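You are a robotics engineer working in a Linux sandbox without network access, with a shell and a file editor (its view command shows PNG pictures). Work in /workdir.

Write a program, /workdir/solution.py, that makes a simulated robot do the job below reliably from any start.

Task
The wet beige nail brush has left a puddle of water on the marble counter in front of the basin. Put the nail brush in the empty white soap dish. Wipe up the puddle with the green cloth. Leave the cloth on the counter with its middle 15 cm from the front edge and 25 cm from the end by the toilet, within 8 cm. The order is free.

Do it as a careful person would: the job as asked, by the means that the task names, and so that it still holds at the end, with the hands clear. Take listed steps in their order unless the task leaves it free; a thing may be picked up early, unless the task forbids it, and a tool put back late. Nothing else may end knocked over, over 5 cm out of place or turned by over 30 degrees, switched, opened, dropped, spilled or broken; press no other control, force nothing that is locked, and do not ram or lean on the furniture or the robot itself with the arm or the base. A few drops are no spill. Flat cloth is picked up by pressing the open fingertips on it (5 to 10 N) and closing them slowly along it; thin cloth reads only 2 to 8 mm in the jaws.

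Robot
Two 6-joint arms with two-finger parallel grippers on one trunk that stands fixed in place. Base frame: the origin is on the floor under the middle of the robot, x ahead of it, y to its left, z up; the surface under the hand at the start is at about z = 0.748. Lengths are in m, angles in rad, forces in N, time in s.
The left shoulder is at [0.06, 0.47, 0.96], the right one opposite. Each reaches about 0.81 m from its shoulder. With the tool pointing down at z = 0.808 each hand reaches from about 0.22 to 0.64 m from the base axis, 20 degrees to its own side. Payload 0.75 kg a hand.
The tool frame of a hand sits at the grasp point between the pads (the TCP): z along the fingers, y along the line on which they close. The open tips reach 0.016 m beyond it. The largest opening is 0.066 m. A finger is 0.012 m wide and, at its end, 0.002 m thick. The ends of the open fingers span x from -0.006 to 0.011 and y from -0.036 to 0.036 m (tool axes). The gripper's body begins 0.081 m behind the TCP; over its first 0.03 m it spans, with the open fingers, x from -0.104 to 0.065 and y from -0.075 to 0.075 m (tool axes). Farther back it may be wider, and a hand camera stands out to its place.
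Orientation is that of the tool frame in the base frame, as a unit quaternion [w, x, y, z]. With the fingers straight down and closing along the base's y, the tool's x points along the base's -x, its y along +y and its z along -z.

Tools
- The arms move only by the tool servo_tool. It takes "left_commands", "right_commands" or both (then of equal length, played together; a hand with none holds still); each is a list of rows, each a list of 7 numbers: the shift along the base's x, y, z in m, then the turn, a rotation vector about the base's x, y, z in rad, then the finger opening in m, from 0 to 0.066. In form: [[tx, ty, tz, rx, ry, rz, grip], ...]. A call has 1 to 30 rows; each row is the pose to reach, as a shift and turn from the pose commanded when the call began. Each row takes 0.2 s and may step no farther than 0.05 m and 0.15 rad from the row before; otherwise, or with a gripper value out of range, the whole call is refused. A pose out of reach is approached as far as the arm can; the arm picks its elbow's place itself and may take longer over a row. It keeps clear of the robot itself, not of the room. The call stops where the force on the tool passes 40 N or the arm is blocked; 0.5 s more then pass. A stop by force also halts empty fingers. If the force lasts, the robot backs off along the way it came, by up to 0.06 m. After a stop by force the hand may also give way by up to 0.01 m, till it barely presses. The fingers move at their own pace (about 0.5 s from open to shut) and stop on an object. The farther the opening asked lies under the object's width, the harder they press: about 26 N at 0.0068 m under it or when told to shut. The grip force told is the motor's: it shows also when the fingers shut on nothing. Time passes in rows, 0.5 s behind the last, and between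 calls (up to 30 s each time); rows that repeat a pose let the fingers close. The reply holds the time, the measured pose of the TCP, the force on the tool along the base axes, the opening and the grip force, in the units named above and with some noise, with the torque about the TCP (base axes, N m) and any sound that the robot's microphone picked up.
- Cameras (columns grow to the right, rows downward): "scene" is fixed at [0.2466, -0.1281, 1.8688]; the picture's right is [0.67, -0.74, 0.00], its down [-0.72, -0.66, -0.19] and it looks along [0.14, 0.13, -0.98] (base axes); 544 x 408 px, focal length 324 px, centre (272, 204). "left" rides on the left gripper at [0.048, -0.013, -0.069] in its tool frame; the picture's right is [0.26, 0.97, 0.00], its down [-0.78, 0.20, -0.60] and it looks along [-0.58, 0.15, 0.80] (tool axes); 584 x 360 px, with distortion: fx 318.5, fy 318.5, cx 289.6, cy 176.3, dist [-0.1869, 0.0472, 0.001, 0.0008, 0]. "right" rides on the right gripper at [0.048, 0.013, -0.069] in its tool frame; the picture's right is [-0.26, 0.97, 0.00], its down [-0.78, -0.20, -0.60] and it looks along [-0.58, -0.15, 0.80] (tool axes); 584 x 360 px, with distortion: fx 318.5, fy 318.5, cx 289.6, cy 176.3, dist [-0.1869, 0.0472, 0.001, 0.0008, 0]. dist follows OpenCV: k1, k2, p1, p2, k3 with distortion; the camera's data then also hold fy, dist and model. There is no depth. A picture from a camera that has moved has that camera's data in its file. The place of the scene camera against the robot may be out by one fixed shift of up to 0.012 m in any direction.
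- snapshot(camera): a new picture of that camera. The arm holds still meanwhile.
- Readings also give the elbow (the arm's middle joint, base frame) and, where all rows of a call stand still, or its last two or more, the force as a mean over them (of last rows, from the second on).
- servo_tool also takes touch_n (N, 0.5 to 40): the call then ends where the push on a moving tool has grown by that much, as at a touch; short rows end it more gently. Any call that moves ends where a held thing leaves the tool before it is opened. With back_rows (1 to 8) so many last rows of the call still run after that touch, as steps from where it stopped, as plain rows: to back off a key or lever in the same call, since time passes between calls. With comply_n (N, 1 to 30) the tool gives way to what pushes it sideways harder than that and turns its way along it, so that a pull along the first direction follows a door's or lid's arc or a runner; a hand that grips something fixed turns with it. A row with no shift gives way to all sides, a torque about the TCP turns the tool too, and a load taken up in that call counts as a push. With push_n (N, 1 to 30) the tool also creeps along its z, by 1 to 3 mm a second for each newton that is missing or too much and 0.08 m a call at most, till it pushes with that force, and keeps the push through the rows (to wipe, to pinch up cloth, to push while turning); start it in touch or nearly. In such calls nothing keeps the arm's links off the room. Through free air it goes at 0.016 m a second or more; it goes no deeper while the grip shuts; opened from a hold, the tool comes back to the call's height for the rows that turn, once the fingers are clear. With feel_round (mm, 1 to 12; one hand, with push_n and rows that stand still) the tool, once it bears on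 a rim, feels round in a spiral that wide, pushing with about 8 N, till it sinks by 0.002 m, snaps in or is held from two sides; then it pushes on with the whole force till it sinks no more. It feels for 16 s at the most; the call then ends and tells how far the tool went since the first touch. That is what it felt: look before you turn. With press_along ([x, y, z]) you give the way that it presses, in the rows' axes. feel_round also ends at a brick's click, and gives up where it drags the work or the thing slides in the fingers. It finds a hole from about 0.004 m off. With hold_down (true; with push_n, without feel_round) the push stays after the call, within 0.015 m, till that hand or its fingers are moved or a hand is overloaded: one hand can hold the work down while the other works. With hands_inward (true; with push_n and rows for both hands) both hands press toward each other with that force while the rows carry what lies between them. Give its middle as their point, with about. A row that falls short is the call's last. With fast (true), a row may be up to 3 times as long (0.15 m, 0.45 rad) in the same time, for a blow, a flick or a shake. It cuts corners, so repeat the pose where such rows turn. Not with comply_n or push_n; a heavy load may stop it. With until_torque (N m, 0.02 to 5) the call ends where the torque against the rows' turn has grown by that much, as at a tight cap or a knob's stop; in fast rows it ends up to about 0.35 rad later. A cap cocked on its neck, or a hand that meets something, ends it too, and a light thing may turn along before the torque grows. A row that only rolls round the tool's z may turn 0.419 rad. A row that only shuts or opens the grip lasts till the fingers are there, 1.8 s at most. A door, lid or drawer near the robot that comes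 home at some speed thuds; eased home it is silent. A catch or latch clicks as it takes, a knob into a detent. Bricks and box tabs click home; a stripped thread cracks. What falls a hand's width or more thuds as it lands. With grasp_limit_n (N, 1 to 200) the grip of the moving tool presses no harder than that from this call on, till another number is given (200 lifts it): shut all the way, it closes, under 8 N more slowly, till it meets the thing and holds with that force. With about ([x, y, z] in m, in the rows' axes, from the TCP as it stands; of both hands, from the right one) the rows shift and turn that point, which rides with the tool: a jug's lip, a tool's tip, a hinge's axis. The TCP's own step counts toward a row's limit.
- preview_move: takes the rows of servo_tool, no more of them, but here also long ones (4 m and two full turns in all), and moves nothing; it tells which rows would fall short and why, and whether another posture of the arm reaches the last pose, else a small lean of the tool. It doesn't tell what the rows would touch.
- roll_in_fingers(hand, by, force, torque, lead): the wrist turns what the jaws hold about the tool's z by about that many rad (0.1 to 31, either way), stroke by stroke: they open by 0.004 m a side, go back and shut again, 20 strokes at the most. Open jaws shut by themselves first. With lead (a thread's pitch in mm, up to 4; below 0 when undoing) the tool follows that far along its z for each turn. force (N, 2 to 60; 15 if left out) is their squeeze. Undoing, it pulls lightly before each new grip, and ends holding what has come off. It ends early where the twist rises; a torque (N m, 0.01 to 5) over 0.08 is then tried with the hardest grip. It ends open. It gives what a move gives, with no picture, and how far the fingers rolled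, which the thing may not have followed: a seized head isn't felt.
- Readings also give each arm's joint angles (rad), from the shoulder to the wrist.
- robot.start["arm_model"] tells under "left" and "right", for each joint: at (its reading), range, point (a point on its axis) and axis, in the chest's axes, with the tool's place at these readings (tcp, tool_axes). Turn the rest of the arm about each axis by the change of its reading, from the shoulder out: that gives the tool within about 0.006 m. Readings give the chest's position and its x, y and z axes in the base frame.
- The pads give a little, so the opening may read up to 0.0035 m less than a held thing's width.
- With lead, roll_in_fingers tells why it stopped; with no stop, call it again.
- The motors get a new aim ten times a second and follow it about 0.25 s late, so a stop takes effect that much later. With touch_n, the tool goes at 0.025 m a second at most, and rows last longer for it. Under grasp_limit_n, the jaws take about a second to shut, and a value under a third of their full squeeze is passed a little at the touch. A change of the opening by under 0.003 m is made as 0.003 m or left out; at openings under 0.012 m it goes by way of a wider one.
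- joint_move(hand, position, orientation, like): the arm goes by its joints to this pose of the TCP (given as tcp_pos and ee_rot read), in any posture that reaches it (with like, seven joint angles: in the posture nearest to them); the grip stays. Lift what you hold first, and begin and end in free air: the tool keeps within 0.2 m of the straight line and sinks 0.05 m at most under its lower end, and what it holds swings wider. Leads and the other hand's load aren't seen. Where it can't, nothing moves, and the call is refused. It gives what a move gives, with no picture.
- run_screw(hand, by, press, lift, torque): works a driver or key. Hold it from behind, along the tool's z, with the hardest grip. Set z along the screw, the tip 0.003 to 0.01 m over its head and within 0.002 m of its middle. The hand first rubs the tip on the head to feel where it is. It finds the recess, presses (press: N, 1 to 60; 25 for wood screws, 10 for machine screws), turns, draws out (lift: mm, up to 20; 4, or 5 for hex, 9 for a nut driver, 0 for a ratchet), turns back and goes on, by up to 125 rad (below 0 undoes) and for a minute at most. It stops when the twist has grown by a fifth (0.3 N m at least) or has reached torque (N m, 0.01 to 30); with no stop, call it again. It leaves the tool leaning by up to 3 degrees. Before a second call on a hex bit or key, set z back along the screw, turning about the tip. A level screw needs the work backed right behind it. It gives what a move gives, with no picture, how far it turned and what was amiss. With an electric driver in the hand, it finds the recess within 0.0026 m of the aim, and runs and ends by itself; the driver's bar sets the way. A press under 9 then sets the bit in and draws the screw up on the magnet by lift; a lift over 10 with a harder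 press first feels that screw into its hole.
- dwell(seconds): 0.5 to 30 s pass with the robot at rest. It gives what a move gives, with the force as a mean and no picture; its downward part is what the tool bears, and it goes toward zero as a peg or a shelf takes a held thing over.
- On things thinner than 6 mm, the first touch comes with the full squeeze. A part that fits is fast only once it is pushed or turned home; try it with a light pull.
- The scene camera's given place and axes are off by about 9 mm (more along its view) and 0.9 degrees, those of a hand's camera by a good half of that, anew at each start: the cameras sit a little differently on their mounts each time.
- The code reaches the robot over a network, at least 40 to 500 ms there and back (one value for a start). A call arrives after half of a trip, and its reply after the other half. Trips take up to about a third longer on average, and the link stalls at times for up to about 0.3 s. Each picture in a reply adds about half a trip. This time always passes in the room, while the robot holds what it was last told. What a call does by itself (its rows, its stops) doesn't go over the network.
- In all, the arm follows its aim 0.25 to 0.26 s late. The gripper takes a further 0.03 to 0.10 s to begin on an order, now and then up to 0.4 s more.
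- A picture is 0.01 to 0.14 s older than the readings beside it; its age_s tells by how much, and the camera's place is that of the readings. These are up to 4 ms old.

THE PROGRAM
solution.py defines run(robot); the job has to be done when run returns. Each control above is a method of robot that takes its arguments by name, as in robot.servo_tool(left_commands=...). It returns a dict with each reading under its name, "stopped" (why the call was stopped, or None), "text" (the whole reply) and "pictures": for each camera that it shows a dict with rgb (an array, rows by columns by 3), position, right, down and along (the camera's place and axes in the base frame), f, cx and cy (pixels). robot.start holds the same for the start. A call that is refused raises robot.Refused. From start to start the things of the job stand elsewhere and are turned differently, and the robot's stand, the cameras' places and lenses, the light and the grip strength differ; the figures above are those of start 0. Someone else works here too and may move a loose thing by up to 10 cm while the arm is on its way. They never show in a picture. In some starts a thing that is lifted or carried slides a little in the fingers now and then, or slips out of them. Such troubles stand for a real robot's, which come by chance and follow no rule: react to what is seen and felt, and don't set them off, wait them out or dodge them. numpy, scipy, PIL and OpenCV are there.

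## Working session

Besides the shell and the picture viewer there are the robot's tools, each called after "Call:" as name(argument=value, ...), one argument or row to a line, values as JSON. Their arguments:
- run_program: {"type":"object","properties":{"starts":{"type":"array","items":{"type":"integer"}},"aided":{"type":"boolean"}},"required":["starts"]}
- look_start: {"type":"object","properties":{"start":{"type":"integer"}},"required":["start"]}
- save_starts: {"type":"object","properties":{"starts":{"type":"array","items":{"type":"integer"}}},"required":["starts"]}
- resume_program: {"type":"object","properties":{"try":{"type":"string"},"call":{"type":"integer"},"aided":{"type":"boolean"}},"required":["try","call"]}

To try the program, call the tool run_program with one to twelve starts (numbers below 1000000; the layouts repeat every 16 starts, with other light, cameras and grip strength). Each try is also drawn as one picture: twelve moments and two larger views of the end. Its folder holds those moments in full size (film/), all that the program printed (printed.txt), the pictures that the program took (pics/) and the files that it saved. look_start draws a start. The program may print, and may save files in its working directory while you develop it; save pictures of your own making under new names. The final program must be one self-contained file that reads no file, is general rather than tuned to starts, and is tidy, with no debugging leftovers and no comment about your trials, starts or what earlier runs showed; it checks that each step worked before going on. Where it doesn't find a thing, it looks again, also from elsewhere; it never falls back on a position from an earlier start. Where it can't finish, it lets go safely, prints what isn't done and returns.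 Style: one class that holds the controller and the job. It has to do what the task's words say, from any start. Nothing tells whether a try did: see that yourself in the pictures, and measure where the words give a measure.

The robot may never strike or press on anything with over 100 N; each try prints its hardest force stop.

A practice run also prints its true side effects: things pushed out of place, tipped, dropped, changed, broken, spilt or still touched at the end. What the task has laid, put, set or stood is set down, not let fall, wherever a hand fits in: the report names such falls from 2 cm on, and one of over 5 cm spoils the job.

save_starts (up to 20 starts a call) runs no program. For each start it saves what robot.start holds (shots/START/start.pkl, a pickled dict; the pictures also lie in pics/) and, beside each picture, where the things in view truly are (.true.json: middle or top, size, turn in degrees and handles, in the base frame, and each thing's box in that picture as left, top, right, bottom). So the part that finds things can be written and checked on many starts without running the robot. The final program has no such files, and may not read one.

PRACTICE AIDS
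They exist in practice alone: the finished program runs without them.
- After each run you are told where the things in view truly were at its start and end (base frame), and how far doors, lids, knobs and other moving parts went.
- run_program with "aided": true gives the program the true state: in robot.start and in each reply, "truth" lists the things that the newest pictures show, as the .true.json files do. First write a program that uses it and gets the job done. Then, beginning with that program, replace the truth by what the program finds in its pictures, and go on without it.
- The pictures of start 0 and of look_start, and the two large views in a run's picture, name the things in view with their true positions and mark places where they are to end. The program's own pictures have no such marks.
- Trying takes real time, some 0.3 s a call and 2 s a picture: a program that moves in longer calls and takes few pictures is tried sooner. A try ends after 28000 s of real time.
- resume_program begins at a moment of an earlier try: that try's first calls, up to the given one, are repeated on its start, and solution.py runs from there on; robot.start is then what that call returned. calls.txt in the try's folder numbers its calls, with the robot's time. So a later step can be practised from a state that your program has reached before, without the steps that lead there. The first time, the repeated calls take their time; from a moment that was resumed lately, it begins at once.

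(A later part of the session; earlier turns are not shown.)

```bash
cd /workdir && sed -n 420,790p core.py
```

```text
        self.load[hand] = None
        self.set_grip(hand, min(self.gap(hand) + 0.018, OPEN) if self.gap(hand) > 0.025 else 0.04)
        self.rise(hand, self.tcp(hand)[2] + 0.04)
        self.set_grip(hand, OPEN)

    def press(self, hand, rows, force):
        return self.servo(hand, rows, push_n=force, press_along=[0, 0, -1])

    def press_down(self, hand, force=7):
        """Sinks till the hand bears on something, or is stopped."""
        for _ in range(4):
            before = self.tcp(hand)[2]
            if not self.press(hand, [[0, 0, 0, 0, 0, 0, self.grip[hand]]] * 10, force) or before - self.tcp(hand)[2] < 0.004:
                return

    def tool_pose(self, hand, centre, yaw, level=0.0, slides=(0, 0.008, -0.008, 0.016, -0.016, 0.024, -0.024)):
        """The pose that closes across yaw at centre, or slid along it, and is nearest to the pitch level."""
        toward, now = bearing(hand, centre), self.angles(hand)[0]
        headings = toward + wrap(yaw - toward, np.pi) + np.array([-np.pi, 0, np.pi])
        options = product(headings[np.abs(headings - toward) < 2.4], np.arange(-0.3, 0.51, 0.05),
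                          np.arange(-0.25, 0.26, 0.05), slides)

        def cost(option):
            heading, pitch, roll, slide = option
            return (abs(pitch - level) + 2.5 * abs(roll) + 12 * abs(slide)
                    + 0.1 * abs(heading - toward) + 0.05 * abs(heading - now))

        for *angles, slide in sorted(options, key=cost):
            position = centre + slide * level_axes(angles[0])[:, 0]
            if fits(hand, position, angles):
                return position, angles
        return None

    def heading(self, hand, thing):
        """The yaw along a thing that lies nearest to the hand's present one, within the wrist's range."""
        toward, now = bearing(hand, thing), self.angles(hand)[0]
        yaw = now + wrap(thing[2] - now, np.pi)
        return yaw if abs(yaw - toward) < 2.4 else toward + wrap(thing[2] - toward, np.pi)

    def miss(self, hand, position, angles):
        """How far the hand is from a pose: along its heading, across it, in height and in yaw."""
        return np.abs([*(position - self.tcp(hand)) @ level_axes(angles[0]), angles[0] - self.angles(hand)[0]])

    # ------------------------------------------------------------ the brush

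    def raised(self, brush):
        """By how much the hand works higher at a place: over the dish its fingertips stay above the rim."""
        return DISH_FLOOR + 0.005 if apart(brush, self.dish) < 0.055 else 0.0

    def holds_brush(self, hand):
        return 0.025 < self.gap(hand) < 0.05

    def find_brush_and_dish(self):
        self.dish = self.search("soap dish", lambda picture: locate(picture, DISH, WORK_AREA))
        return self.search("nail brush", lambda picture: locate(picture, BRUSH, WORK_AREA))

    def take_brush(self, hand, brush):
        """Steers the hand onto the brush, looking after every move, and lifts it. Returns the hold or None."""
        raised, from_afar = self.raised(brush), True
        for _ in range(14):
            pose = self.tool_pose(hand, brush_top(brush, raised), brush[2])
            if pose is None:
                return None
            position, angles = pose
            along, across, height, turn = self.miss(hand, position, angles)
            slack = 1.7 if height < 0.02 else 1.0
            if from_afar:
                self.travel(hand, position + tool_axes(*angles) @ [0.05, 0, -0.11], angles, tolerance=0.025)
            elif along > 0.01 * slack or across > 0.007 * slack or turn > 0.1 * slack:
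                self.travel(hand, position + 0.04 * UP, angles, step=0.02, tolerance=0.006)
            elif self.tcp(hand)[2] > position[2] + 0.004:
                self.move(hand, np.r_[self.tcp(hand)[:2], position[2]], step=0.008, tolerance=0.003, touch_n=22)
            else:
                return self.lift_brush(hand, brush_top(brush, raised))
            if raised and not from_afar:    # from close by, a brush that leans on the rim seems to lie elsewhere
                continue
            seen = locate(self.look(hand), BRUSH, around(brush, 0.11), raised)
            if seen is None and from_afar:
                return None
            from_afar = seen is None or apart(seen, brush) > 0.04
            brush = brush if seen is None else seen
        return None

    def lift_brush(self, hand, top):
        """Closes and lifts. The hold tells the hand's pitch and its place against the middle of the brush's top."""
        self.set_grip(hand, 0.0)
        yaw, pitch, _ = self.angles(hand)
        slide, _, above = (self.tcp(hand) - top) @ level_axes(yaw)
        self.load[hand] = (brush_body() - [slide, 0, above]) @ tool_axes(0, pitch, 0)
        if self.holds_brush(hand):
            self.rise(hand, CARRY_Z)
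        if self.holds_brush(hand):
            return dict(top=top, pitch=pitch, slide=slide, above=above)
        self.let_go(hand)
        return None

    def carry(self, hand, position, angles, **options):
        """Takes the brush along low over the counter; False if it is no longer held."""
        self.rise(hand, CARRY_Z)
        self.move(hand, np.r_[position[:2], CARRY_Z], angles, step=0.025, **options)
        return self.holds_brush(hand)

    def pose_to_lay(self, hand, hold, place):
        centre = brush_top(place, self.raised(place)) + hold["above"] * UP
        pose = self.tool_pose(hand, centre, place[2], hold["pitch"], [hold["slide"]])
        if pose is None:
            raise RuntimeError("the place for the nail brush is out of reach")
        return pose

    def hover(self, hand, hold, place):
        """Brings the brush over a place, ready to be lowered; False if it is no longer held."""
        position, angles = self.pose_to_lay(hand, hold, place)
        if self.carry(hand, position, angles):
            self.move(hand, position + 0.018 * UP, angles, step=0.01, tolerance=0.003, tries=4)
        return self.holds_brush(hand)

    def set_down(self, hand):
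        """Lowers the brush till it rests and lets go; False if it was no longer held."""
        if self.holds_brush(hand):
            self.press_down(hand)
        held = self.holds_brush(hand)
        self.let_go(hand)
        return held

    def lay_brush(self, hand, hold, place):
        if self.holds_brush(hand):
            self.hover(hand, hold, place)
        self.set_down(hand)

    def side_view(self, hand, position, angles):
        """A place beside position from which most of the dish's rim shows past the held brush."""
        picture = self.look(hand)
        rim = outline(DISH)[0] @ level_axes(self.dish[2])[:, :2].T + [*self.dish[:2], COUNTER_Z + DISH["height"]]

        def merit(place):
            points = self.tcp(hand) + (rim - place) @ tool_axes(*angles) @ self.axes(hand).T
            in_sight = sample(picture["free"], project(picture, points[None])).mean()
            return in_sight - apart(place, position) - 0.3 * apart(place, self.tcp(hand))

        places = (np.array([position[0] + dx, position[1] + dy, CARRY_Z])
                  for dx, dy in product(np.arange(-0.1, 0.101, 0.02), repeat=2))
        return max((p for p in places if p[0] > STAND_X + 0.06 and fits(hand, p, angles)), key=merit, default=position)

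    def dish_from_beside(self, hand):
        """The dish as the loaded hand sees it, else as the scene camera does, or None."""
        seen = locate(self.look(hand), DISH, around(self.dish, 0.11), least=0.2, yaws=self.dish[2:])
        if seen is None or apart(seen, self.dish) > 0.035:
            scene = locate(self.look("scene"), DISH, WORK_AREA)
            return seen if scene is None else scene
        # The hand's yaw reads a few degrees off, which swings all that it sees about it.
        swing = level_axes(np.clip(wrap(self.dish[2] - seen[2], np.pi), -0.12, 0.12))[:2, :2]
        return np.r_[self.tcp(hand)[:2] + swing @ (seen[:2] - self.tcp(hand)[:2]), seen[2]]

    def dish_below(self, hand, dish):
        """Whether the rim, as far as it shows past the held brush, is where it was seen."""
        _, shown, sight = match(self.look(hand), DISH, around(dish, 0.008), dish[2] + np.radians([-4, 0, 4]), 0.001)
        return sight < 0.1 or shown > 0.35 * sight

    def put_in_dish(self, hand, hold):
        """Finds the dish from beside it and sets the brush down there; False if it ended elsewhere or fell."""
        for _ in range(4):
            position, angles = self.pose_to_lay(hand, hold, self.dish)
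            held = self.carry(hand, self.side_view(hand, position, angles), angles, tolerance=0.008)
            seen = self.dish_from_beside(hand) if held else None
            if seen is None:
                break
            if apart(seen, self.dish) > 0.035:
                self.dish = seen
            elif self.hover(hand, hold, seen) and self.dish_below(hand, seen):
                return self.set_down(hand)
            if not self.holds_brush(hand):
                break
        self.lay_brush(hand, hold, self.free_place(hand))
        return False

    def free_place(self, hand):
        """A place for the brush near the robot's middle, away from the dish."""
        places = [np.array([x, y, 0.0]) for y, x in product((0.02, -0.04, -0.10, -0.16), (0.27, 0.35))]
        return max((place for place in places if self.tool_pose(hand, brush_top(place), 0.0)),
                   key=lambda place: min(apart(place, self.dish), 0.14))

    def settle_brush(self, hand):
        """Whether the brush lies well in the dish, after shifting it there if it rests on the side."""
        for attempt in range(3):
            picture = self.look_at(hand, self.dish, self.heading(hand, self.dish))
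            brush = locate(picture, BRUSH, around(self.dish, 0.05), DISH_FLOOR)
            dish = None if brush is None else locate_dish_under(picture, brush)
            if dish is None:
                return False
            self.dish = dish
            if lies_in(picture, brush, dish, 0.012 if attempt == 2 else 0.0):
                return True
            hold = self.take_brush(hand, brush) if attempt < 2 else None
            if hold is None:
                return False
            self.lay_brush(hand, hold, np.r_[hold["top"][:2] + dish[:2] - brush[:2], dish[2]])
        return False

    def stow_brush(self):
        """The right hand puts the brush in the dish; the left first brings it over if it lies too far."""
        for _ in range(8):
            brush = self.find_brush_and_dish()
            hand = "right" if self.tool_pose("right", brush_top(brush), brush[2]) else "left"
            hold = self.take_brush(hand, brush)
            if hold and hand == "left":
                self.lay_brush(hand, hold, self.free_place(hand))
            elif hold and self.put_in_dish(hand, hold) and self.settle_brush(hand):
                return
        raise RuntimeError("the nail brush wouldn't go in the dish")

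    def check_brush(self):
        brush = self.find_brush_and_dish()
        if apart(brush, self.dish) > 0.03:
            self.stow_brush()

    # ------------------------------------------------------------ the cloth and the puddle

    def holds_cloth(self):
        return self.grip["left"] == 0 and self.gap("left") > 0.0015

    def find_cloth(self):
        cloth = self.search("green cloth", lambda picture: locate_cloth(picture, CLOTH_AREA))
        seen = locate_cloth(self.look_at("left", cloth, height=0.16), around(cloth, 0.2))
        return cloth if seen is None else seen

    def measure_counter(self):
        """Finds the corner by the toilet as the median of three views that show it, else of all."""
        self.park()
        corners = []
        for place, yaw in ((0.35, 0.43), 2.0), ((0.32, 0.42), 2.4), ((0.33, 0.48), 2.2), ((0.33, 0.38), 2.2):
            corners.append(locate_corner(self.look_at("left", place, yaw, height=0.18)))
            if np.isfinite(corners).sum(0).min() >= 3:
                break
        else:
            self.park()
            corners.append(locate_corner(self.look("scene")))
        if np.isnan(corners).all(0).any():
            raise RuntimeError("the counter's edges weren't found")
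        self.corner = np.nanmedian(corners, axis=0)

    def pinch(self, cloth):
        """Presses the open fingertips on the cloth and closes them along it; False if that caught too little."""
        point = np.r_[cloth, COUNTER_Z + 0.02]
        pose = self.tool_pose("left", point, bearing("left", point), slides=-0.012 * np.arange(5))
        if pose is None:
            raise RuntimeError("the green cloth is out of reach")
        self.travel("left", pose[0] + 0.055 * UP, pose[1], tolerance=0.008)
        under = plan_view(self.look("left"), point[2], around(self.tcp("left"), 0.02), 0.002, 0.002)
        if is_cloth(under).sum() < 0.6 * under["seen"].sum():
            return False
        self.press_down("left", 8)
        self.grip["left"] = 0.0
        for _ in range(3):
            openings = [*np.arange(self.gap("left") - 0.0055, 0, -0.0055), 0, 0, 0]
            if self.press("left", [[0, 0, 0, 0, 0, 0, opening] for opening in openings], 8):
                break
        return self.gap("left") > 0.003

    def take_cloth(self):
        for _ in range(5):
            self.let_go("left")
            if self.pinch(self.find_cloth()):
                self.rise("left", CLOTH_CARRY_Z)
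                if self.holds_cloth():
                    return
        raise RuntimeError("the green cloth couldn't be picked up")

    def bring_down(self, place):
        """Carries the hanging cloth past the basin's side and presses it on the counter at a place."""
        way = [(*place, CLOTH_CARRY_Z), (*place, COUNTER_Z + 0.065)]
        if self.tcp("left")[0] > place[0] + 0.15:
            way.insert(0, (place[0] + 0.05, self.tcp("left")[1], CLOTH_CARRY_Z))
        for position in way:
            if self.holds_cloth():
                self.move("left", np.array(position), (0, 0, 0), step=0.025, tolerance=0.02)
        if self.holds_cloth():
            self.press_down("left")

    def rub(self, places):
        """Draws the pressed cloth through places; False if it is no longer held."""
        if self.tcp("left")[2] > COUNTER_Z + 0.075:
            self.bring_down(places[0])
        for place in places:
            shift = place - self.tcp("left")[:2]
            count = min(int(np.linalg.norm(shift) / 0.015) + 1, 30)
            if self.holds_cloth() and count > 1:
                self.press("left", [[*shift * i / count, 0, 0, 0, 0, 0] for i in range(1, count + 1)], 5)
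        return self.holds_cloth()

    def strokes(self, water):
        """To and fro along the counter in lanes over the water, short of the dish, and then aside."""
        low, high = water.min(0), water.max(0)
        middle, half = (low[0] + high[0]) / 2, max((high[0] - low[0]) / 2 - 0.01, 0.012)
        left, right = high[1] + 0.055, low[1] - 0.055
        if self.dish is not None and abs(self.dish[0] - middle) < 0.17:
            right = max(right, self.dish[1] + 0.15)
        near, far = max(middle - half, STAND_X + 0.08), middle + half
        return np.array([(middle, left), (middle, right), (far, right), (far, left), (near, left), (near, right),
                         (middle, right), (middle, max(left, self.corner[1] - 0.15))])

    def find_puddle(self):
        front, end = self.corner
        strip = (front + 0.04, front + STRIP_DEPTH, -0.3, end - 0.03)
        puddle = self.search("puddle", lambda picture: locate_puddle(picture, strip, self.dish))
        middle = puddle.mean(0)
        seen = locate_puddle(self.look_at("right", middle, height=0.15), around(middle, 0.11), self.dish, middle)
        return puddle if seen is None else seen

    def wipe_up(self):
        water = puddle = self.find_puddle()
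        for _ in range(5):
            self.park("right")
            if not self.holds_cloth():
                self.take_cloth()
            if self.rub(self.strokes(water)):
                water = locate_drops(self.look_at("right", puddle.mean(0), height=0.15), puddle, self.dish)
                if water is None:
                    return
        raise RuntimeError("some water is left")

    def leave_cloth(self):
        goal = self.corner + [FROM_FRONT, -FROM_END]
        self.park("right")
        for attempt in range(4):
            if self.holds_cloth():
                self.rub([goal])
            self.let_go("left")
            off = apart(self.find_cloth(), goal)
            if off < (0.04 if attempt < 3 else 0.06):
                return
            if attempt < 3:
                self.take_cloth()
        raise RuntimeError(f"the cloth lies {off:.2f} m from its place")

    # ------------------------------------------------------------ the job

    def put_down_all(self):
        for hand in HANDS:
            if self.grip[hand] == 0 and self.gap(hand) > 0.0015:
                self.press_down(hand)
            self.let_go(hand)

    def attempt(self, step, aim):
        """Runs a step; where it fails, says what isn't done and why."""
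        try:
            step()
            return True
        except (RuntimeError, self.robot.Refused) as trouble:
            print(f"Not done: {aim} ({trouble}).")
            return False

    def withdraw(self):
        self.put_down_all()
        self.park()

    def run(self):
        stowed = self.attempt(self.stow_brush, "the nail brush in the soap dish")
        self.attempt(self.put_down_all, "the nail brush set down")
        if self.attempt(self.measure_counter, "the puddle wiped up and the cloth laid at its place"):
            self.attempt(self.wipe_up, "the puddle wiped up")
            self.attempt(self.leave_cloth, "the cloth laid at its place")
        if stowed:
            self.attempt(self.check_brush, "the nail brush in the soap dish")
        self.attempt(self.withdraw, "the hands drawn back")


def run(robot):
    Job(robot).run()
```

```bash
cd /workdir && cat devtail.py main_all.py; for s in 65 69 72; do echo "== $s"; cut -c1-220 runs/015_start$s/printed.txt | grep -v '^ *servo' | head -70; done
```

```text
# ================================================================ development logging
import pickle as _pickle, time as _time
_out = open('out.txt', 'w')
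_log = []
def say(*a): print(*a, file=_out, flush=True)
def _r(a, n=3): return np.round(np.asarray(a, float), n).tolist()
class Proxy:
    def __init__(s, robot):
        s.r = robot; s.start = robot.start; s.Refused = robot.Refused; s.T = {}; s.last = robot.start; s.take(robot.start); s.n = 0
    def take(s, r):
        s.T.update({t['name']: t for t in r.get('truth', []) if 'centre' in t})
    def who(s):
        import sys
        f = sys._getframe(2); names = []
        while f and len(names) < 4:
            if 'self' in f.f_locals and isinstance(f.f_locals['self'], Job) and f.f_code.co_name not in ('servo', 'look', 'glide', 'press', '_look2', 'attempt'): names.append(f.f_code.co_name)
            f = f.f_back
        return '<'.join(names[:3])
    def servo_tool(s, **k):
        t0 = _time.time(); r = s.r.servo_tool(**k); s.last = r; s.take(r); s.n += 1
        h = 'left' if 'left_commands' in k else 'right'; rows = k[h + '_commands']
        y, p, ro = Rotation.from_matrix(Rotation.from_quat(np.roll(r[h + '_ee_rot'], -1)).as_matrix() * [-1, 1, -1]).as_euler('ZYX', degrees=True)
        t = {t['name']: t for t in r.get('truth', []) if 'centre' in t}; b = ''
        if 'nail brush' in t and 0.025 < r[h + '_finger_gap'] < 0.05:
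            b = 'inhand %s tilt %s' % (_r((np.array(t['nail brush']['centre']) - r[h + '_tcp_pos']) @ level_axes(np.radians(y)) * 1000, 0), t['nail brush']['tilt'])
        if h == 'left' and 'green cloth' in t and r[h + '_finger_gap'] < 0.025:
            c = t['green cloth']; b = 'cloth %s top %s' % (_r((np.array(c['centre']) - r[h + '_tcp_pos']) * 1000, 0), c.get('top_z'))
        say('%3d %5.1f %s n%-2d d%s -> %s %s F%s gap %.4f %s %s %s [%s] %.0fs' % (s.n, r['time'], h[0], len(rows), _r(rows[-1][:3]), _r(r[h + '_tcp_pos'], 4), [int(y), int(-p), int(ro)], _r(r[h + '_ft_force'], 0), r[h + '_finger_gap'], b,
            (r['stopped'] or '')[:110], 'REACH' if 'out of reach' in r['text'] or 'fell short' in r['text'] else '', s.who(), _time.time() - t0))
        if r.get('sound'): say('      sound', r['sound'])
        return r
    def snapshot(s, **k):
        r = s.r.snapshot(**k); s.take(r); s.n += 1
        say('%3d snap %s #%d [%s]' % (s.n, k['camera'], len(_log), s.who()), [(n[:5], t['centre'], t.get('yaw'), t.get('tilt')) for n, t in s.T.items() if any(u['name'] == n for u in r.get('truth', []))])
        return r
    def __getattr__(s, n): return getattr(s.r, n)
_look = Job.look
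def _look2(self, camera):
    p = _look(self, camera); q = dict(p); q['free'] = np.uint8(p['free'])
    _log.append((camera, q, {k: v for k, v in self.reading.items() if k not in ('pictures', 'text')}, dict(self.robot.T), self.robot.who())); return p
Job.look = _look2
_match = match
def match(picture, thing, box, yaws, cell, raised=0.0):
    r = _match(picture, thing, box, yaws, cell, raised)
    if cell < 0.002: say('      %s %s %d shown %.2f sight %.2f' % ('brush' if thing is BRUSH else 'dish', _r(r[0][:2]), np.degrees(wrap(r[0][2], np.pi)), r[1], r[2]))
    return r
def _wrap(name):
    f = globals()[name]
    def g(*a, **k):
        r = f(*a, **k)
        say('      %s ->' % name, None if r is None else (_r(r) if np.size(r) < 5 else ('n', len(r), _r(np.min(r, 0)), _r(np.max(r, 0)))))
        return r
    globals()[name] = g
for _n in ('locate_cloth', 'locate_puddle', 'locate_corner', 'lies_in', 'locate_drops'):
    if _n in globals(): _wrap(_n)
def run(robot):
    p = Proxy(robot)
    try:
        MAIN(p)
    except Exception:
        import traceback; say(traceback.format_exc()); print(traceback.format_exc()[-300:])
    finally:
        _pickle.dump(_log, open('log.pkl', 'wb'))
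def MAIN(p):
    j = Job(p); j.run(); say('corner', j.corner); say('DONE')
== 65
== 69
== 72
```

```bash
cd /workdir && ls runs/015_start65; for s in 65 72; do echo "== $s"; cut -c1-200 runs/015_start$s/out.txt | head -120; done
```

```text
calls.txt
film
film.png
log.pkl
out.txt
pics
printed.txt
solution.py
== 65
  1   2.7 l n9  d[-0.072, 0.331, -0.019] -> [0.3016, 0.5181, 0.9959] [0, 0, 0] F[12.0, 2.0, 4.0] gap 0.0659    [move<travel<park] 3s
  2   6.5 r n15 d[0.016, -0.582, -0.017] -> [0.2964, -0.6357, 1.0055] [0, 0, 1] F[-10.0, 8.0, -5.0] gap 0.0659    [move<travel<park] 3s
  3 snap scene #0 [search<find_brush_and_dish<stow_brush] [('nail ', [0.346, -0.138, 0.765], -53.0, 0), ('green', [0.688, 0.372, 0.76], None, None), ('towel', [0.156, 0.385, 0.604], None, None), ('soa
      dish [0.482, -0.392] 35 shown 0.83 sight 1.00
  4 snap scene #1 [search<find_brush_and_dish<stow_brush] [('nail ', [0.346, -0.138, 0.765], -53.0, 0), ('green', [0.688, 0.372, 0.76], None, None), ('towel', [0.156, 0.385, 0.604], None, None), ('soa
      brush [0.354, -0.145] -52 shown 0.59 sight 1.00
  5  11.5 r n14 d[0.028, 0.531, -0.114] -> [0.325, -0.1133, 0.8919] [-52, 1, -1] F[-10.0, -14.0, -1.0] gap 0.0659    [move<travel<take_brush] 4s
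  6 snap right #2 [take_brush<stow_brush] [('nail ', [0.346, -0.138, 0.765], -53.0, 0), ('green', [0.688, 0.372, 0.76], None, None), ('towel', [0.156, 0.385, 0.604], None, None), ('soap ', [0.473, -0.
      brush [0.354, -0.135] -52 shown 0.82 sight 1.00
  7  14.1 r n5  d[0.029, -0.022, -0.074] -> [0.3546, -0.1305, 0.8232] [-53, 0, 0] F[2.0, 4.0, 6.0] gap 0.0659    [move<travel<take_brush] 2s
  8  15.2 r n1  d[-0.001, -0.004, -0.005] -> [0.354, -0.1349, 0.8178] [-52, 0, 0] F[3.0, 4.0, 6.0] gap 0.0659    [move<travel<take_brush] 1s
  9 snap right #3 [take_brush<stow_brush] [('nail ', [0.308, -0.175, 0.765], -59.0, 0), ('green', [0.688, 0.372, 0.76], None, None), ('towel', [0.156, 0.385, 0.604], None, None), ('soap ', [0.473, -0.
      brush [0.313, -0.167] -60 shown 0.61 sight 0.75
 10  17.3 r n3  d[0.0, 0.0, 0.04] -> [0.3495, -0.142, 0.8369] [-52, 0, -2] F[-3.0, -2.0, -8.0] gap 0.0659    [move<rise<travel] 2s
 11  18.6 r n2  d[0.005, 0.007, 0.021] -> [0.3556, -0.1345, 0.8572] [-52, 0, 0] F[-2.0, -2.0, -10.0] gap 0.0659    [move<rise<travel] 1s
 12  19.9 r n2  d[-0.068, 0.011, 0.025] -> [0.2922, -0.1181, 0.8887] [-59, 0, 1] F[8.0, 14.0, -3.0] gap 0.0659    [move<travel<take_brush] 1s
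 13 snap right #4 [take_brush<stow_brush] [('nail ', [0.308, -0.175, 0.765], -59.0, 0), ('green', [0.688, 0.372, 0.76], None, None), ('towel', [0.156, 0.385, 0.604], None, None), ('soap ', [0.473, -0.
      brush [0.316, -0.168] -60 shown 0.79 sight 1.00
 14  22.4 r n5  d[0.024, -0.05, -0.068] -> [0.3147, -0.166, 0.8362] [-60, 0, 1] F[3.0, 2.0, 5.0] gap 0.0659    [move<travel<take_brush] 2s
 15  23.5 r n1  d[0.001, -0.002, -0.018] -> [0.3126, -0.1722, 0.8157] [-59, 0, 0] F[-8.0, -8.0, 3.0] gap 0.0659    [move<travel<take_brush] 1s
 16 snap right #5 [take_brush<stow_brush] [('nail ', [0.308, -0.175, 0.765], -59.0, 0), ('green', [0.688, 0.372, 0.76], None, None), ('towel', [0.156, 0.385, 0.604], None, None), ('soap ', [0.473, -0.
      brush [0.31, -0.17] -60 shown 0.64 sight 0.75
 17  26.6 r n5  d[0.0, 0.0, -0.038] -> [0.3181, -0.1691, 0.7801] [-59, 0, 0] F[3.0, 4.0, 5.0] gap 0.0659    [move<take_brush<stow_brush] 2s
 18  27.8 r n1  d[-0.006, -0.003, -0.002] -> [0.3136, -0.1728, 0.7767] [-59, 0, 0] F[0.0, -0.0, 4.0] gap 0.0659    [move<take_brush<stow_brush] 1s
 19 snap right #6 [take_brush<stow_brush] [('nail ', [0.308, -0.175, 0.765], -59.0, 0), ('green', [0.688, 0.372, 0.76], None, None), ('towel', [0.156, 0.385, 0.604], None, None), ('soap ', [0.473, -0.
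      brush [0.307, -0.169] -58 shown 0.65 sight 0.75
 20  29.9 r n1  d[0.0, 0.0, 0.0] -> [0.3129, -0.1732, 0.776] [-59, 0, 0] F[4.0, 2.0, 4.0] gap 0.0349 inhand [-1.0, -2.0, -11.0] tilt 1   [set_grip<lift_brush<take_brush] 2s
 21  31.4 r n3  d[0.0, 0.0, 0.05] -> [0.3054, -0.1806, 0.8107] [-59, 0, -2] F[-2.0, -3.0, -10.0] gap 0.0349 inhand [-2.0, -3.0, -11.0] tilt 3   [move<rise<lift_brush] 2s
 22  32.6 r n1  d[0.008, 0.007, 0.015] -> [0.3125, -0.1724, 0.8253] [-59, 0, -1] F[-2.0, -3.0, -10.0] gap 0.0349 inhand [-2.0, -3.0, -10.0] tilt 1   [move<rise<lift_brush] 1s
 23 snap right #7 [side_view<put_in_dish<stow_brush] [('nail ', [0.31, -0.172, 0.816], -60.0, 1), ('green', [0.688, 0.372, 0.76], None, None), ('towel', [0.156, 0.385, 0.604], None, None), ('soap ', [
 24  36.9 r n13 d[0.075, -0.156, -0.006] -> [0.387, -0.323, 0.8288] [35, -2, 3] F[-8.0, -2.0, -4.0] gap 0.0349 inhand [-5.0, 1.0, -12.0] tilt 8   [move<carry<put_in_dish] 5s
 25  38.0 r n1  d[0.0, -0.005, -0.003] -> [0.391, -0.3282, 0.8238] [35, 0, 0] F[15.0, 5.0, -6.0] gap 0.0349 inhand [-5.0, -1.0, -12.0] tilt 6   [move<carry<put_in_dish] 1s
 26 snap right #8 [dish_from_beside<put_in_dish<stow_brush] [('nail ', [0.386, -0.332, 0.811], 35.0, 6), ('green', [0.688, 0.372, 0.76], None, None), ('towel', [0.156, 0.385, 0.604], None, None), ('so
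      dish [0.477, -0.39] 32 shown 0.36 sight 0.39
 27  40.5 r n5  d[0.095, -0.054, -0.003] -> [0.4851, -0.3814, 0.8269] [32, 1, 0] F[-16.0, -3.0, 1.0] gap 0.0349 inhand [-5.0, 0.0, -13.0] tilt 5   [move<carry<hover] 3s
 28  41.8 r n2  d[0.001, -0.0, -0.019] -> [0.4844, -0.382, 0.8087] [32, 0, 0] F[-16.0, -2.0, 2.0] gap 0.0349 inhand [-5.0, -0.0, -13.0] tilt 6   [move<hover<put_in_dish] 1s
 29 snap right #9 [dish_below<put_in_dish<stow_brush] [('nail ', [0.481, -0.385, 0.796], 32.0, 6), ('green', [0.688, 0.372, 0.76], None, None), ('towel', [0.156, 0.385, 0.604], None, None), ('soap ', 
      dish [0.487, -0.38] 36 shown 0.20 sight 0.22
 30  45.2 r n10 d[0.0, 0.0, 0.0] -> [0.489, -0.3809, 0.7889] [32, 0, 0] F[-2.0, 0.0, 14.0] gap 0.0349 inhand [-5.0, -0.0, -12.0] tilt 5   [press_down<set_down<put_in_dish] 3s
 31  48.1 r n10 d[0.0, 0.0, 0.0] -> [0.489, -0.3807, 0.7888] [32, 0, 0] F[-6.0, 0.0, 12.0] gap 0.0349 inhand [-5.0, -1.0, -12.0] tilt 5   [press_down<set_down<put_in_dish] 5s
 32  49.3 r n1  d[0.0, 0.0, 0.0] -> [0.4895, -0.3812, 0.7849] [32, 0, 0] F[3.0, -1.0, 5.0] gap 0.0529    [set_grip<let_go<set_down] 1s
 33  50.9 r n3  d[0.0, 0.0, 0.04] -> [0.4803, -0.3831, 0.8055] [32, -1, 0] F[-3.0, 0.0, -8.0] gap 0.0529    [move<rise<let_go] 1s
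 34  52.1 r n2  d[0.009, 0.002, 0.019] -> [0.491, -0.3807, 0.8248] [32, 0, 0] F[-4.0, -1.0, -8.0] gap 0.0529    [move<rise<let_go] 1s
 35  53.4 r n1  d[0.0, 0.0, 0.0] -> [0.4924, -0.3811, 0.8262] [32, 0, 0] F[5.0, 1.0, -7.0] gap 0.0659    [set_grip<let_go<set_down] 1s
 36  54.7 r n2  d[0.0, 0.0, 0.032] -> [0.4933, -0.3806, 0.8555] [32, 0, 0] F[-3.0, -0.0, -9.0] gap 0.0659    [move<rise<travel] 1s
 37  56.0 r n2  d[-0.052, -0.04, 0.026] -> [0.4495, -0.4175, 0.8908] [35, 1, 0] F[15.0, 2.0, -2.0] gap 0.0659    [move<travel<look_at] 1s
 38 snap right #10 [look_at<settle_brush<stow_brush] [('nail ', [0.484, -0.382, 0.774], 36.0, 0), ('green', [0.688, 0.372, 0.76], None, None), ('towel', [0.156, 0.385, 0.604], None, None), ('soap ', [
      brush [0.485, -0.389] 36 shown 0.92 sight 1.00
      dish [0.474, -0.395] 34 shown 0.64 sight 0.69
      dish [0.485, -0.389] 36 shown 0.92 sight 1.00
      dish [0.485, -0.389] 36 shown 0.88 sight 1.00
      dish [0.489, -0.386] 36 shown 0.75 sight 1.00
      dish [0.478, -0.395] 36 shown 0.70 sight 1.00
      lies_in -> 0.0
 39  57.9 r n1  d[-0.004, -0.002, 0.011] -> [0.4392, -0.4203, 0.899] [36, 0, 0] F[2.0, 2.0, -9.0] gap 0.0659    [move<travel<take_brush] 1s
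 40 snap right #11 [take_brush<settle_brush<stow_brush] [('nail ', [0.484, -0.382, 0.774], 36.0, 0), ('green', [0.688, 0.372, 0.76], None, None), ('towel', [0.156, 0.385, 0.604], None, None), ('soap '
      brush [0.482, -0.391] 35 shown 0.91 sight 1.00
 41  60.5 r n5  d[0.043, 0.029, -0.078] -> [0.4804, -0.3929, 0.8334] [35, 0, 0] F[-14.0, -4.0, 2.0] gap 0.0659    [move<travel<take_brush] 2s
 42  63.0 r n6  d[0.0, 0.0, -0.041] -> [0.4866, -0.3919, 0.7957] [35, 1, -1] F[4.0, 0.0, 6.0] gap 0.0659    [move<take_brush<settle_brush] 2s
 43  64.2 r n1  d[-0.006, -0.001, -0.004] -> [0.4799, -0.3937, 0.7903] [35, 0, -1] F[5.0, 0.0, 5.0] gap 0.0659    [move<take_brush<settle_brush] 1s
 44  65.4 r n1  d[0.0, 0.0, 0.0] -> [0.479, -0.3934, 0.7897] [35, 0, 0] F[-6.0, -2.0, 5.0] gap 0.0349 inhand [9.0, -1.0, -15.0] tilt 3   [set_grip<lift_brush<take_brush] 1s
 45  66.7 r n2  d[0.0, 0.0, 0.036] -> [0.4703, -0.3948, 0.8077] [35, -1, 0] F[-3.0, -1.0, -10.0] gap 0.0349 inhand [8.0, -0.0, -15.0] tilt 4   [move<rise<lift_brush] 2s
 46  68.0 r n2  d[0.009, 0.001, 0.018] -> [0.4799, -0.3928, 0.8249] [35, 0, 0] F[-3.0, -0.0, -10.0] gap 0.0349 inhand [9.0, -0.0, -15.0] tilt 3   [move<rise<lift_brush] 1s
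 47  69.1 r n1  d[-0.012, -0.006, 0.001] -> [0.4742, -0.3973, 0.8316] [35, 0, 0] F[17.0, 3.0, -6.0] gap 0.0349 inhand [9.0, -0.0, -15.0] tilt 3   [move<carry<hover] 1s
 48  70.6 r n3  d[-0.006, -0.002, -0.024] -> [0.4703, -0.3988, 0.8226] [34, 1, 0] F[3.0, 0.0, 6.0] gap 0.0349 inhand [9.0, -0.0, -15.0] tilt 4   [move<hover<lay_brush] 2s
 49  71.8 r n2  d[-0.002, -0.0, -0.015] -> [0.4662, -0.4012, 0.8064] [34, 0, 0] F[-4.0, -1.0, 3.0] gap 0.0349 inhand [8.0, -0.0, -14.0] tilt 3   [move<hover<lay_brush] 2s
 50  74.7 r n10 d[0.0, 0.0, 0.0] -> [0.4693, -0.4007, 0.7893] [34, 0, 0] F[4.0, 0.0, 15.0] gap 0.0349 inhand [9.0, -0.0, -14.0] tilt 3   [press_down<set_down<lay_brush] 4s
 51  77.6 r n10 d[0.0, 0.0, 0.0] -> [0.4693, -0.4006, 0.7892] [34, 0, 0] F[4.0, -0.0, 12.0] gap 0.0349 inhand [9.0, -1.0, -14.0] tilt 3   [press_down<set_down<lay_brush] 4s
 52  78.8 r n1  d[0.0, 0.0, 0.0] -> [0.4682, -0.4005, 0.7867] [34, 0, 0] F[1.0, -1.0, 4.0] gap 0.0529    [set_grip<let_go<set_down] 1s
 53  80.3 r n3  d[0.0, 0.0, 0.04] -> [0.4595, -0.4019, 0.8077] [34, -2, 0] F[-4.0, -2.0, -10.0] gap 0.0529    [move<rise<let_go] 1s
 54  81.7 r n2  d[0.009, 0.001, 0.019] -> [0.4688, -0.4002, 0.8276] [34, 0, 0] F[-2.0, -0.0, -9.0] gap 0.0529    [move<rise<let_go] 1s
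 55  83.0 r n1  d[0.0, 0.0, 0.0] -> [0.4692, -0.3999, 0.8284] [34, 0, 0] F[-1.0, 0.0, -7.0] gap 0.0659    [set_grip<let_go<set_down] 1s
 56  84.3 r n2  d[0.0, 0.0, 0.03] -> [0.4703, -0.3996, 0.8559] [34, 0, 0] F[-3.0, 0.0, -9.0] gap 0.0659    [move<rise<travel] 1s
 57  85.5 r n2  d[-0.037, -0.023, 0.032] -> [0.4429, -0.4213, 0.8945] [34, 0, 0] F[16.0, 2.0, -3.0] gap 0.0659    [move<travel<look_at] 1s
 58 snap right #12 [look_at<settle_brush<stow_brush] [('nail ', [0.476, -0.396, 0.774], 33.0, 0), ('green', [0.688, 0.372, 0.76], None, None), ('towel', [0.156, 0.385, 0.604], None, None), ('soap ', [
      brush [0.477, -0.403] 34 shown 0.95 sight 1.00
      dish [0.477, -0.395] 31 shown 0.83 sight 0.89
      dish [0.477, -0.403] 34 shown 0.95 sight 1.00
      dish [0.477, -0.403] 34 shown 0.90 sight 1.00
      dish [0.481, -0.4] 34 shown 0.75 sight 1.00
      dish [0.47, -0.407] 34 shown 0.71 sight 0.89
      lies_in -> 1.0
DONE
== 72
  1   2.3 l n7  d[-0.118, 0.211, -0.035] -> [0.3009, 0.5179, 0.9992] [0, 0, 0] F[13.0, 2.0, 4.0] gap 0.0660    [move<travel<park] 2s
  2   6.1 r n15 d[0.019, -0.565, -0.034] -> [0.2972, -0.6367, 0.9984] [0, 0, 1] F[-8.0, 6.0, -4.0] gap 0.0660    [move<travel<park] 4s
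  3 snap scene #0 [search<find_brush_and_dish<stow_brush] [('nail ', [0.444, -0.028, 0.765], 93.0, 0), ('green', [0.688, 0.372, 0.76], None, None), ('soap ', [0.43, -0.23, 0.76], 64.0, 0), ('towel', [
      dish [0.446, -0.217] 64 shown 0.95 sight 1.00
  4 snap scene #1 [search<find_brush_and_dish<stow_brush] [('nail ', [0.444, -0.028, 0.765], 93.0, 0), ('green', [0.688, 0.372, 0.76], None, None), ('soap ', [0.43, -0.23, 0.76], 64.0, 0), ('towel', [
      brush [0.461, -0.018] -85 shown 0.62 sight 1.00
  5  11.1 r n15 d[0.17, 0.543, -0.113] -> [0.4685, -0.1021, 0.884] [93, 14, 0] F[-17.0, -13.0, -1.0] gap 0.0660    [move<travel<take_brush] 4s
  6 snap right #2 [take_brush<stow_brush] [('nail ', [0.444, -0.028, 0.765], 93.0, 0), ('green', [0.688, 0.372, 0.76], None, None), ('soap ', [0.43, -0.23, 0.76], 64.0, 0), ('towel', [0.156, 0.385, 0.
      brush [0.442, -0.053] -85 shown 0.74 sight 1.00
  7  13.6 r n5  d[-0.026, 0.049, -0.068] -> [0.4423, -0.0519, 0.8144] [95, 0, 0] F[-18.0, -20.0, 1.0] gap 0.0660    [move<travel<take_brush] 2s
  8 snap right #3 [take_brush<stow_brush] [('nail ', [0.444, -0.028, 0.765], 93.0, 0), ('green', [0.688, 0.372, 0.76], None, None), ('soap ', [0.43, -0.23, 0.76], 64.0, 0), ('towel', [0.156, 0.385, 0.
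      brush [0.446, -0.043] -86 shown 0.71 sight 1.00
  9  16.4 r n5  d[0.0, 0.0, -0.036] -> [0.4415, -0.0492, 0.7827] [95, 0, 0] F[4.0, 5.0, 5.0] gap 0.0660    [move<take_brush<stow_brush] 3s
 10  17.5 r n1  d[0.001, -0.003, -0.005] -> [0.4414, -0.0498, 0.7774] [95, 0, 0] F[3.0, 4.0, 5.0] gap 0.0660    [move<take_brush<stow_brush] 1s
 11 snap right #4 [take_brush<stow_brush] [('nail ', [0.444, -0.028, 0.765], 93.0, 0), ('green', [0.688, 0.372, 0.76], None, None), ('soap ', [0.43, -0.23, 0.76], 64.0, 0), ('towel', [0.156, 0.385, 0.
      brush [0.446, -0.045] -85 shown 0.60 sight 0.94
 12  19.8 r n1  d[0.0, 0.0, 0.0] -> [0.4412, -0.0503, 0.7765] [95, 0, 0] F[9.0, 10.0, 8.0] gap 0.0360 inhand [22.0, 0.0, -11.0] tilt 0   [set_grip<lift_brush<take_brush] 2s
 13  21.2 r n3  d[0.0, 0.0, 0.049] -> [0.4351, -0.0569, 0.7967] [95, -1, 1] F[-0.0, -0.0, -9.0] gap 0.0355 inhand [22.0, 1.0, -12.0] tilt 2   [move<rise<lift_brush] 2s
 14  22.4 r n2  d[0.006, 0.007, 0.029] -> [0.442, -0.0501, 0.8241] [95, 0, 0] F[-2.0, -0.0, -9.0] gap 0.0355 inhand [22.0, 1.0, -11.0] tilt 1   [move<rise<lift_brush] 2s
 15 snap right #5 [side_view<put_in_dish<stow_brush] [('nail ', [0.439, -0.028, 0.814], 91.0, 1), ('green', [0.688, 0.372, 0.76], None, None), ('soap ', [0.43, -0.23, 0.76], 64.0, 0), ('towel', [0.156
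 16  25.9 r n11 d[0.062, -0.251, -0.008] -> [0.5065, -0.296, 0.8294] [64, 0, 0] F[18.0, 8.0, -6.0] gap 0.0355 inhand [18.0, -1.0, -12.0] tilt 1   [move<carry<put_in_dish] 4s
 17 snap right #6 [dish_from_beside<put_in_dish<stow_brush] [('nail ', [0.515, -0.28, 0.817], 60.0, 1), ('green', [0.688, 0.372, 0.76], None, None), ('soap ', [0.43, -0.23, 0.76], 64.0, 0), ('towel', 
      dish [0.423, -0.25] 59 shown 0.29 sight 0.31
 18 snap scene #7 [dish_from_beside<put_in_dish<stow_brush] [('nail ', [0.515, -0.28, 0.817], 60.0, 1), ('green', [0.688, 0.372, 0.76], None, None), ('soap ', [0.43, -0.23, 0.76], 64.0, 0), ('towel', 
      dish [0.447, -0.217] 63 shown 0.95 sight 1.00
 19  28.5 r n4  d[-0.062, 0.075, -0.005] -> [0.4458, -0.2266, 0.8282] [63, 0, 0] F[18.0, 10.0, -5.0] gap 0.0355 inhand [19.0, 2.0, -13.0] tilt 1   [move<carry<hover] 2s
 20  29.9 r n3  d[-0.001, 0.005, -0.02] -> [0.4472, -0.2185, 0.8242] [62, 1, -1] F[-1.0, -2.0, 4.0] gap 0.0355 inhand [19.0, 1.0, -12.0] tilt 2   [move<hover<put_in_dish] 2s
 21  31.1 r n2  d[-0.002, -0.003, -0.016] -> [0.4432, -0.2193, 0.8083] [63, 0, 0] F[-4.0, -1.0, 4.0] gap 0.0355 inhand [20.0, 1.0, -13.0] tilt 1   [move<hover<put_in_dish] 2s
 22 snap right #8 [dish_below<put_in_dish<stow_brush] [('nail ', [0.451, -0.201, 0.795], 59.0, 1), ('green', [0.688, 0.372, 0.76], None, None), ('soap ', [0.43, -0.23, 0.76], 64.0, 0), ('towel', [0.15
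      dish [0.439, -0.221] 58 shown 0.18 sight 0.19
 23  34.4 r n10 d[0.0, 0.0, 0.0] -> [0.446, -0.2191, 0.7935] [63, 0, 0] F[3.0, 0.0, 9.0] gap 0.0350 inhand [19.0, 2.0, -8.0] tilt 12   [press_down<set_down<put_in_dish] 4s
 24  37.2 r n10 d[0.0, 0.0, 0.0] -> [0.4458, -0.2196, 0.7892] [63, 0, 0] F[3.0, 1.0, 12.0] gap 0.0350 inhand [20.0, 2.0, -6.0] tilt 17   [press_down<set_down<put_in_dish] 5s
 25  40.0 r n10 d[0.0, 0.0, 0.0] -> [0.4457, -0.2197, 0.7891] [63, 0, 0] F[2.0, 0.0, 11.0] gap 0.0350 inhand [20.0, 2.0, -6.0] tilt 17   [press_down<set_down<put_in_dish] 4s
 26  41.2 r n1  d[0.0, 0.0, 0.0] -> [0.4444, -0.2204, 0.7851] [63, 0, 0] F[-0.0, -1.0, 5.0] gap 0.0530    [set_grip<let_go<set_down] 2s
 27  42.6 r n3  d[0.0, 0.0, 0.04] -> [0.4362, -0.2248, 0.804] [63, -1, 1] F[-2.0, -1.0, -8.0] gap 0.0530    [move<rise<let_go] 1s
 28  43.8 r n2  d[0.008, 0.004, 0.021] -> [0.4461, -0.2196, 0.8244] [63, 0, 0] F[-1.0, -1.0, -8.0] gap 0.0530    [move<rise<let_go] 1s
 29  45.0 r n1  d[0.0, 0.0, 0.0] -> [0.4461, -0.2183, 0.8264] [63, 0, 0] F[3.0, 2.0, -7.0] gap 0.0660    [set_grip<let_go<set_down] 1s
 30  46.2 r n2  d[0.0, 0.0, 0.032] -> [0.4467, -0.2178, 0.8555] [63, 0, 0] F[-2.0, -0.0, -9.0] gap 0.0660    [move<rise<travel] 1s
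 31  47.5 r n2  d[-0.022, -0.044, 0.032] -> [0.4312, -0.2567, 0.8953] [64, 1, 0] F[13.0, 9.0, -3.0] gap 0.0660    [move<travel<look_at] 1s
 32 snap right #9 [look_at<settle_brush<stow_brush] [('nail ', [0.453, -0.201, 0.783], 61.0, 17), ('green', [0.688, 0.372, 0.76], None, None), ('soap ', [0.432, -0.229, 0.76], 65.0, 0), ('towel', [0.1
      brush [0.448, -0.218] 61 shown 0.77 sight 1.00
      dish [0.427, -0.246] 67 shown 0.50 sight 0.53
      dish [0.448, -0.218] 61 shown 0.77 sight 1.00
      dish [0.451, -0.212] 61 shown 0.83 sight 1.00
      dish [0.451, -0.212] 61 shown 0.88 sight 1.00
      dish [0.452, -0.21] 61 shown 0.76 sight 1.00
      lies_in -> 0.0
 33  49.0 r n1  d[-0.007, -0.005, 0.007] -> [0.4236, -0.2619, 0.9015] [62, 0, 0] F[11.0, 8.0, -4.0] gap 0.0660    [move<travel<take_brush] 1s
 34 snap right #10 [take_brush<settle_brush<stow_brush] [('nail ', [0.453, -0.201, 0.783], 61.0, 17), ('green', [0.688, 0.372, 0.76], None, None), ('soap ', [0.432, -0.229, 0.76], 65.0, 0), ('towel', 
      brush [0.447, -0.219] 61 shown 0.76 sight 1.00
 35  51.4 r n5  d[0.023, 0.043, -0.069] -> [0.4444, -0.2256, 0.845] [60, 0, 0] F[-12.0, -9.0, 2.0] gap 0.0660    [move<travel<take_brush] 2s
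 36  52.5 r n1  d[0.003, 0.007, -0.013] -> [0.4468, -0.2181, 0.8324] [61, 0, 0] F[-14.0, -9.0, 1.0] gap 0.0660    [move<travel<take_brush] 1s
 37  54.9 r n6  d[0.0, 0.0, -0.04] -> [0.4503, -0.2141, 0.7951] [61, 0, 0] F[3.0, 2.0, 6.0] gap 0.0660    [move<take_brush<settle_brush] 2s
 38  55.9 r n1  d[-0.004, -0.004, -0.003] -> [0.4445, -0.2178, 0.7896] [61, 0, 0] F[6.0, 3.0, 3.0] gap 0.0660    [move<take_brush<settle_brush] 1s
 39  57.1 r n1  d[0.002, -0.0, 0.002] -> [0.4443, -0.2191, 0.7891] [61, 0, 0] F[-7.0, -3.0, 1.0] gap 0.0660    [move<take_brush<settle_brush] 1s
 40  58.9 r n1  d[0.0, 0.0, 0.0] -> [0.445, -0.2195, 0.7888] [61, 0, 0] F[3.0, 3.0, 5.0] gap 0.0350 inhand [21.0, 2.0, -6.0] tilt 17   [set_grip<lift_brush<take_brush] 2s
 41  60.0 r n2  d[0.0, 0.0, 0.037] -> [0.441, -0.2223, 0.8101] [61, -1, 0] F[-1.0, -1.0, -9.0] gap 0.0350 inhand [20.0, 3.0, -6.0] tilt 16   [move<rise<lift_brush] 2s
 42  61.1 r n1  d[0.004, 0.003, 0.016] -> [0.4449, -0.2195, 0.8249] [61, 0, 0] F[-1.0, 0.0, -10.0] gap 0.0350 inhand [21.0, 2.0, -6.0] tilt 17   [move<rise<lift_brush] 1s
 43  62.3 r n2  d[-0.019, -0.029, 0.001] -> [0.4292, -0.2445, 0.8329] [67, 0, 0] F[14.0, 10.0, -5.0] gap 0.0350 inhand [21.0, 2.0, -6.0] tilt 18   [move<carry<hover] 2s
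 44  63.7 r n3  d[-0.004, -0.004, -0.026] -> [0.4298, -0.2474, 0.8231] [67, 1, -1] F[2.0, 3.0, 5.0] gap 0.0350 inhand [21.0, 2.0, -5.0] tilt 19   [move<hover<lay_brush] 2s
 45  64.9 r n2  d[-0.004, -0.001, -0.016] -> [0.4232, -0.2514, 0.8041] [67, 0, 0] F[-10.0, -6.0, 3.0] gap 0.0350 inhand [21.0, 3.0, -6.0] tilt 17   [move<hover<lay_brush] 2s
 46  66.0 r n1  d[0.002, 0.003, 0.003] -> [0.4249, -0.2482, 0.8048] [67, 0, 0] F[-8.0, -7.0, 2.0] gap 0.0350 inhand [21.0, 2.0, -6.0] tilt 17   [move<hover<lay_brush] 1s
 47  68.8 r n10 d[0.0, 0.0, 0.0] -> [0.429, -0.244, 0.7886] [67, 0, 0] F[3.0, 3.0, 12.0] gap 0.0350 inhand [21.0, 1.0, -7.0] tilt 17   [press_down<set_down<lay_brush] 4s
 48  71.6 r n10 d[0.0, 0.0, 0.0] -> [0.4293, -0.2436, 0.7882] [67, 0, 0] F[-2.0, -0.0, 12.0] gap 0.0350 inhand [21.0, 1.0, -6.0] tilt 15   [press_down<set_down<lay_brush] 4s
 49  72.8 r n1  d[0.0, 0.0, 0.0] -> [0.427, -0.2449, 0.7814] [67, 0, 0] F[2.0, 2.0, 4.0] gap 0.0530    [set_grip<let_go<set_down] 2s
 50  74.2 r n3  d[0.0, 0.0, 0.04] -> [0.4191, -0.2499, 0.8044] [67, -1, 1] F[-0.0, 1.0, -9.0] gap 0.0530    [move<rise<let_go] 1s
 51  75.2 r n1  d[0.008, 0.005, 0.017] -> [0.4275, -0.2449, 0.8205] [67, 0, 0] F[-1.0, -2.0, -9.0] gap 0.0530    [move<rise<let_go] 1s
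 52  76.4 r n1  d[0.0, 0.0, 0.0] -> [0.4279, -0.2448, 0.8212] [67, 0, 0] F[-1.0, 0.0, -9.0] gap 0.0660    [set_grip<let_go<set_down] 1s
 53  77.6 r n2  d[0.0, 0.0, 0.037] -> [0.4294, -0.2433, 0.8562] [67, 0, 0] F[-2.0, 0.0, -9.0] gap 0.0660    [move<rise<travel] 1s
 54  78.8 r n2  d[-0.021, -0.048, 0.026] -> [0.4139, -0.2884, 0.8907] [67, 0, 0] F[13.0, 8.0, -2.0] gap 0.0660    [move<travel<look_at] 1s
 55 snap right #11 [look_at<settle_brush<stow_brush] [('nail ', [0.437, -0.221, 0.774], 68.0, 0), ('green', [0.688, 0.372, 0.76], None, None), ('soap ', [0.432, -0.23, 0.76], 65.0, 0), ('towel', [0.15
      brush [0.43, -0.238] 70 shown 0.89 sight 1.00
      dish [0.425, -0.242] 71 shown 0.59 sight 0.72
      dish [0.43, -0.238] 70 shown 0.89 sight 1.00
      dish [0.431, -0.236] 70 shown 0.75 sight 1.00
      dish [0.428, -0.245] 70 shown 0.71 sight 1.00
      dish [0.434, -0.228] 70 shown 0.67 sight 1.00
      lies_in -> 1.0
DONE
```

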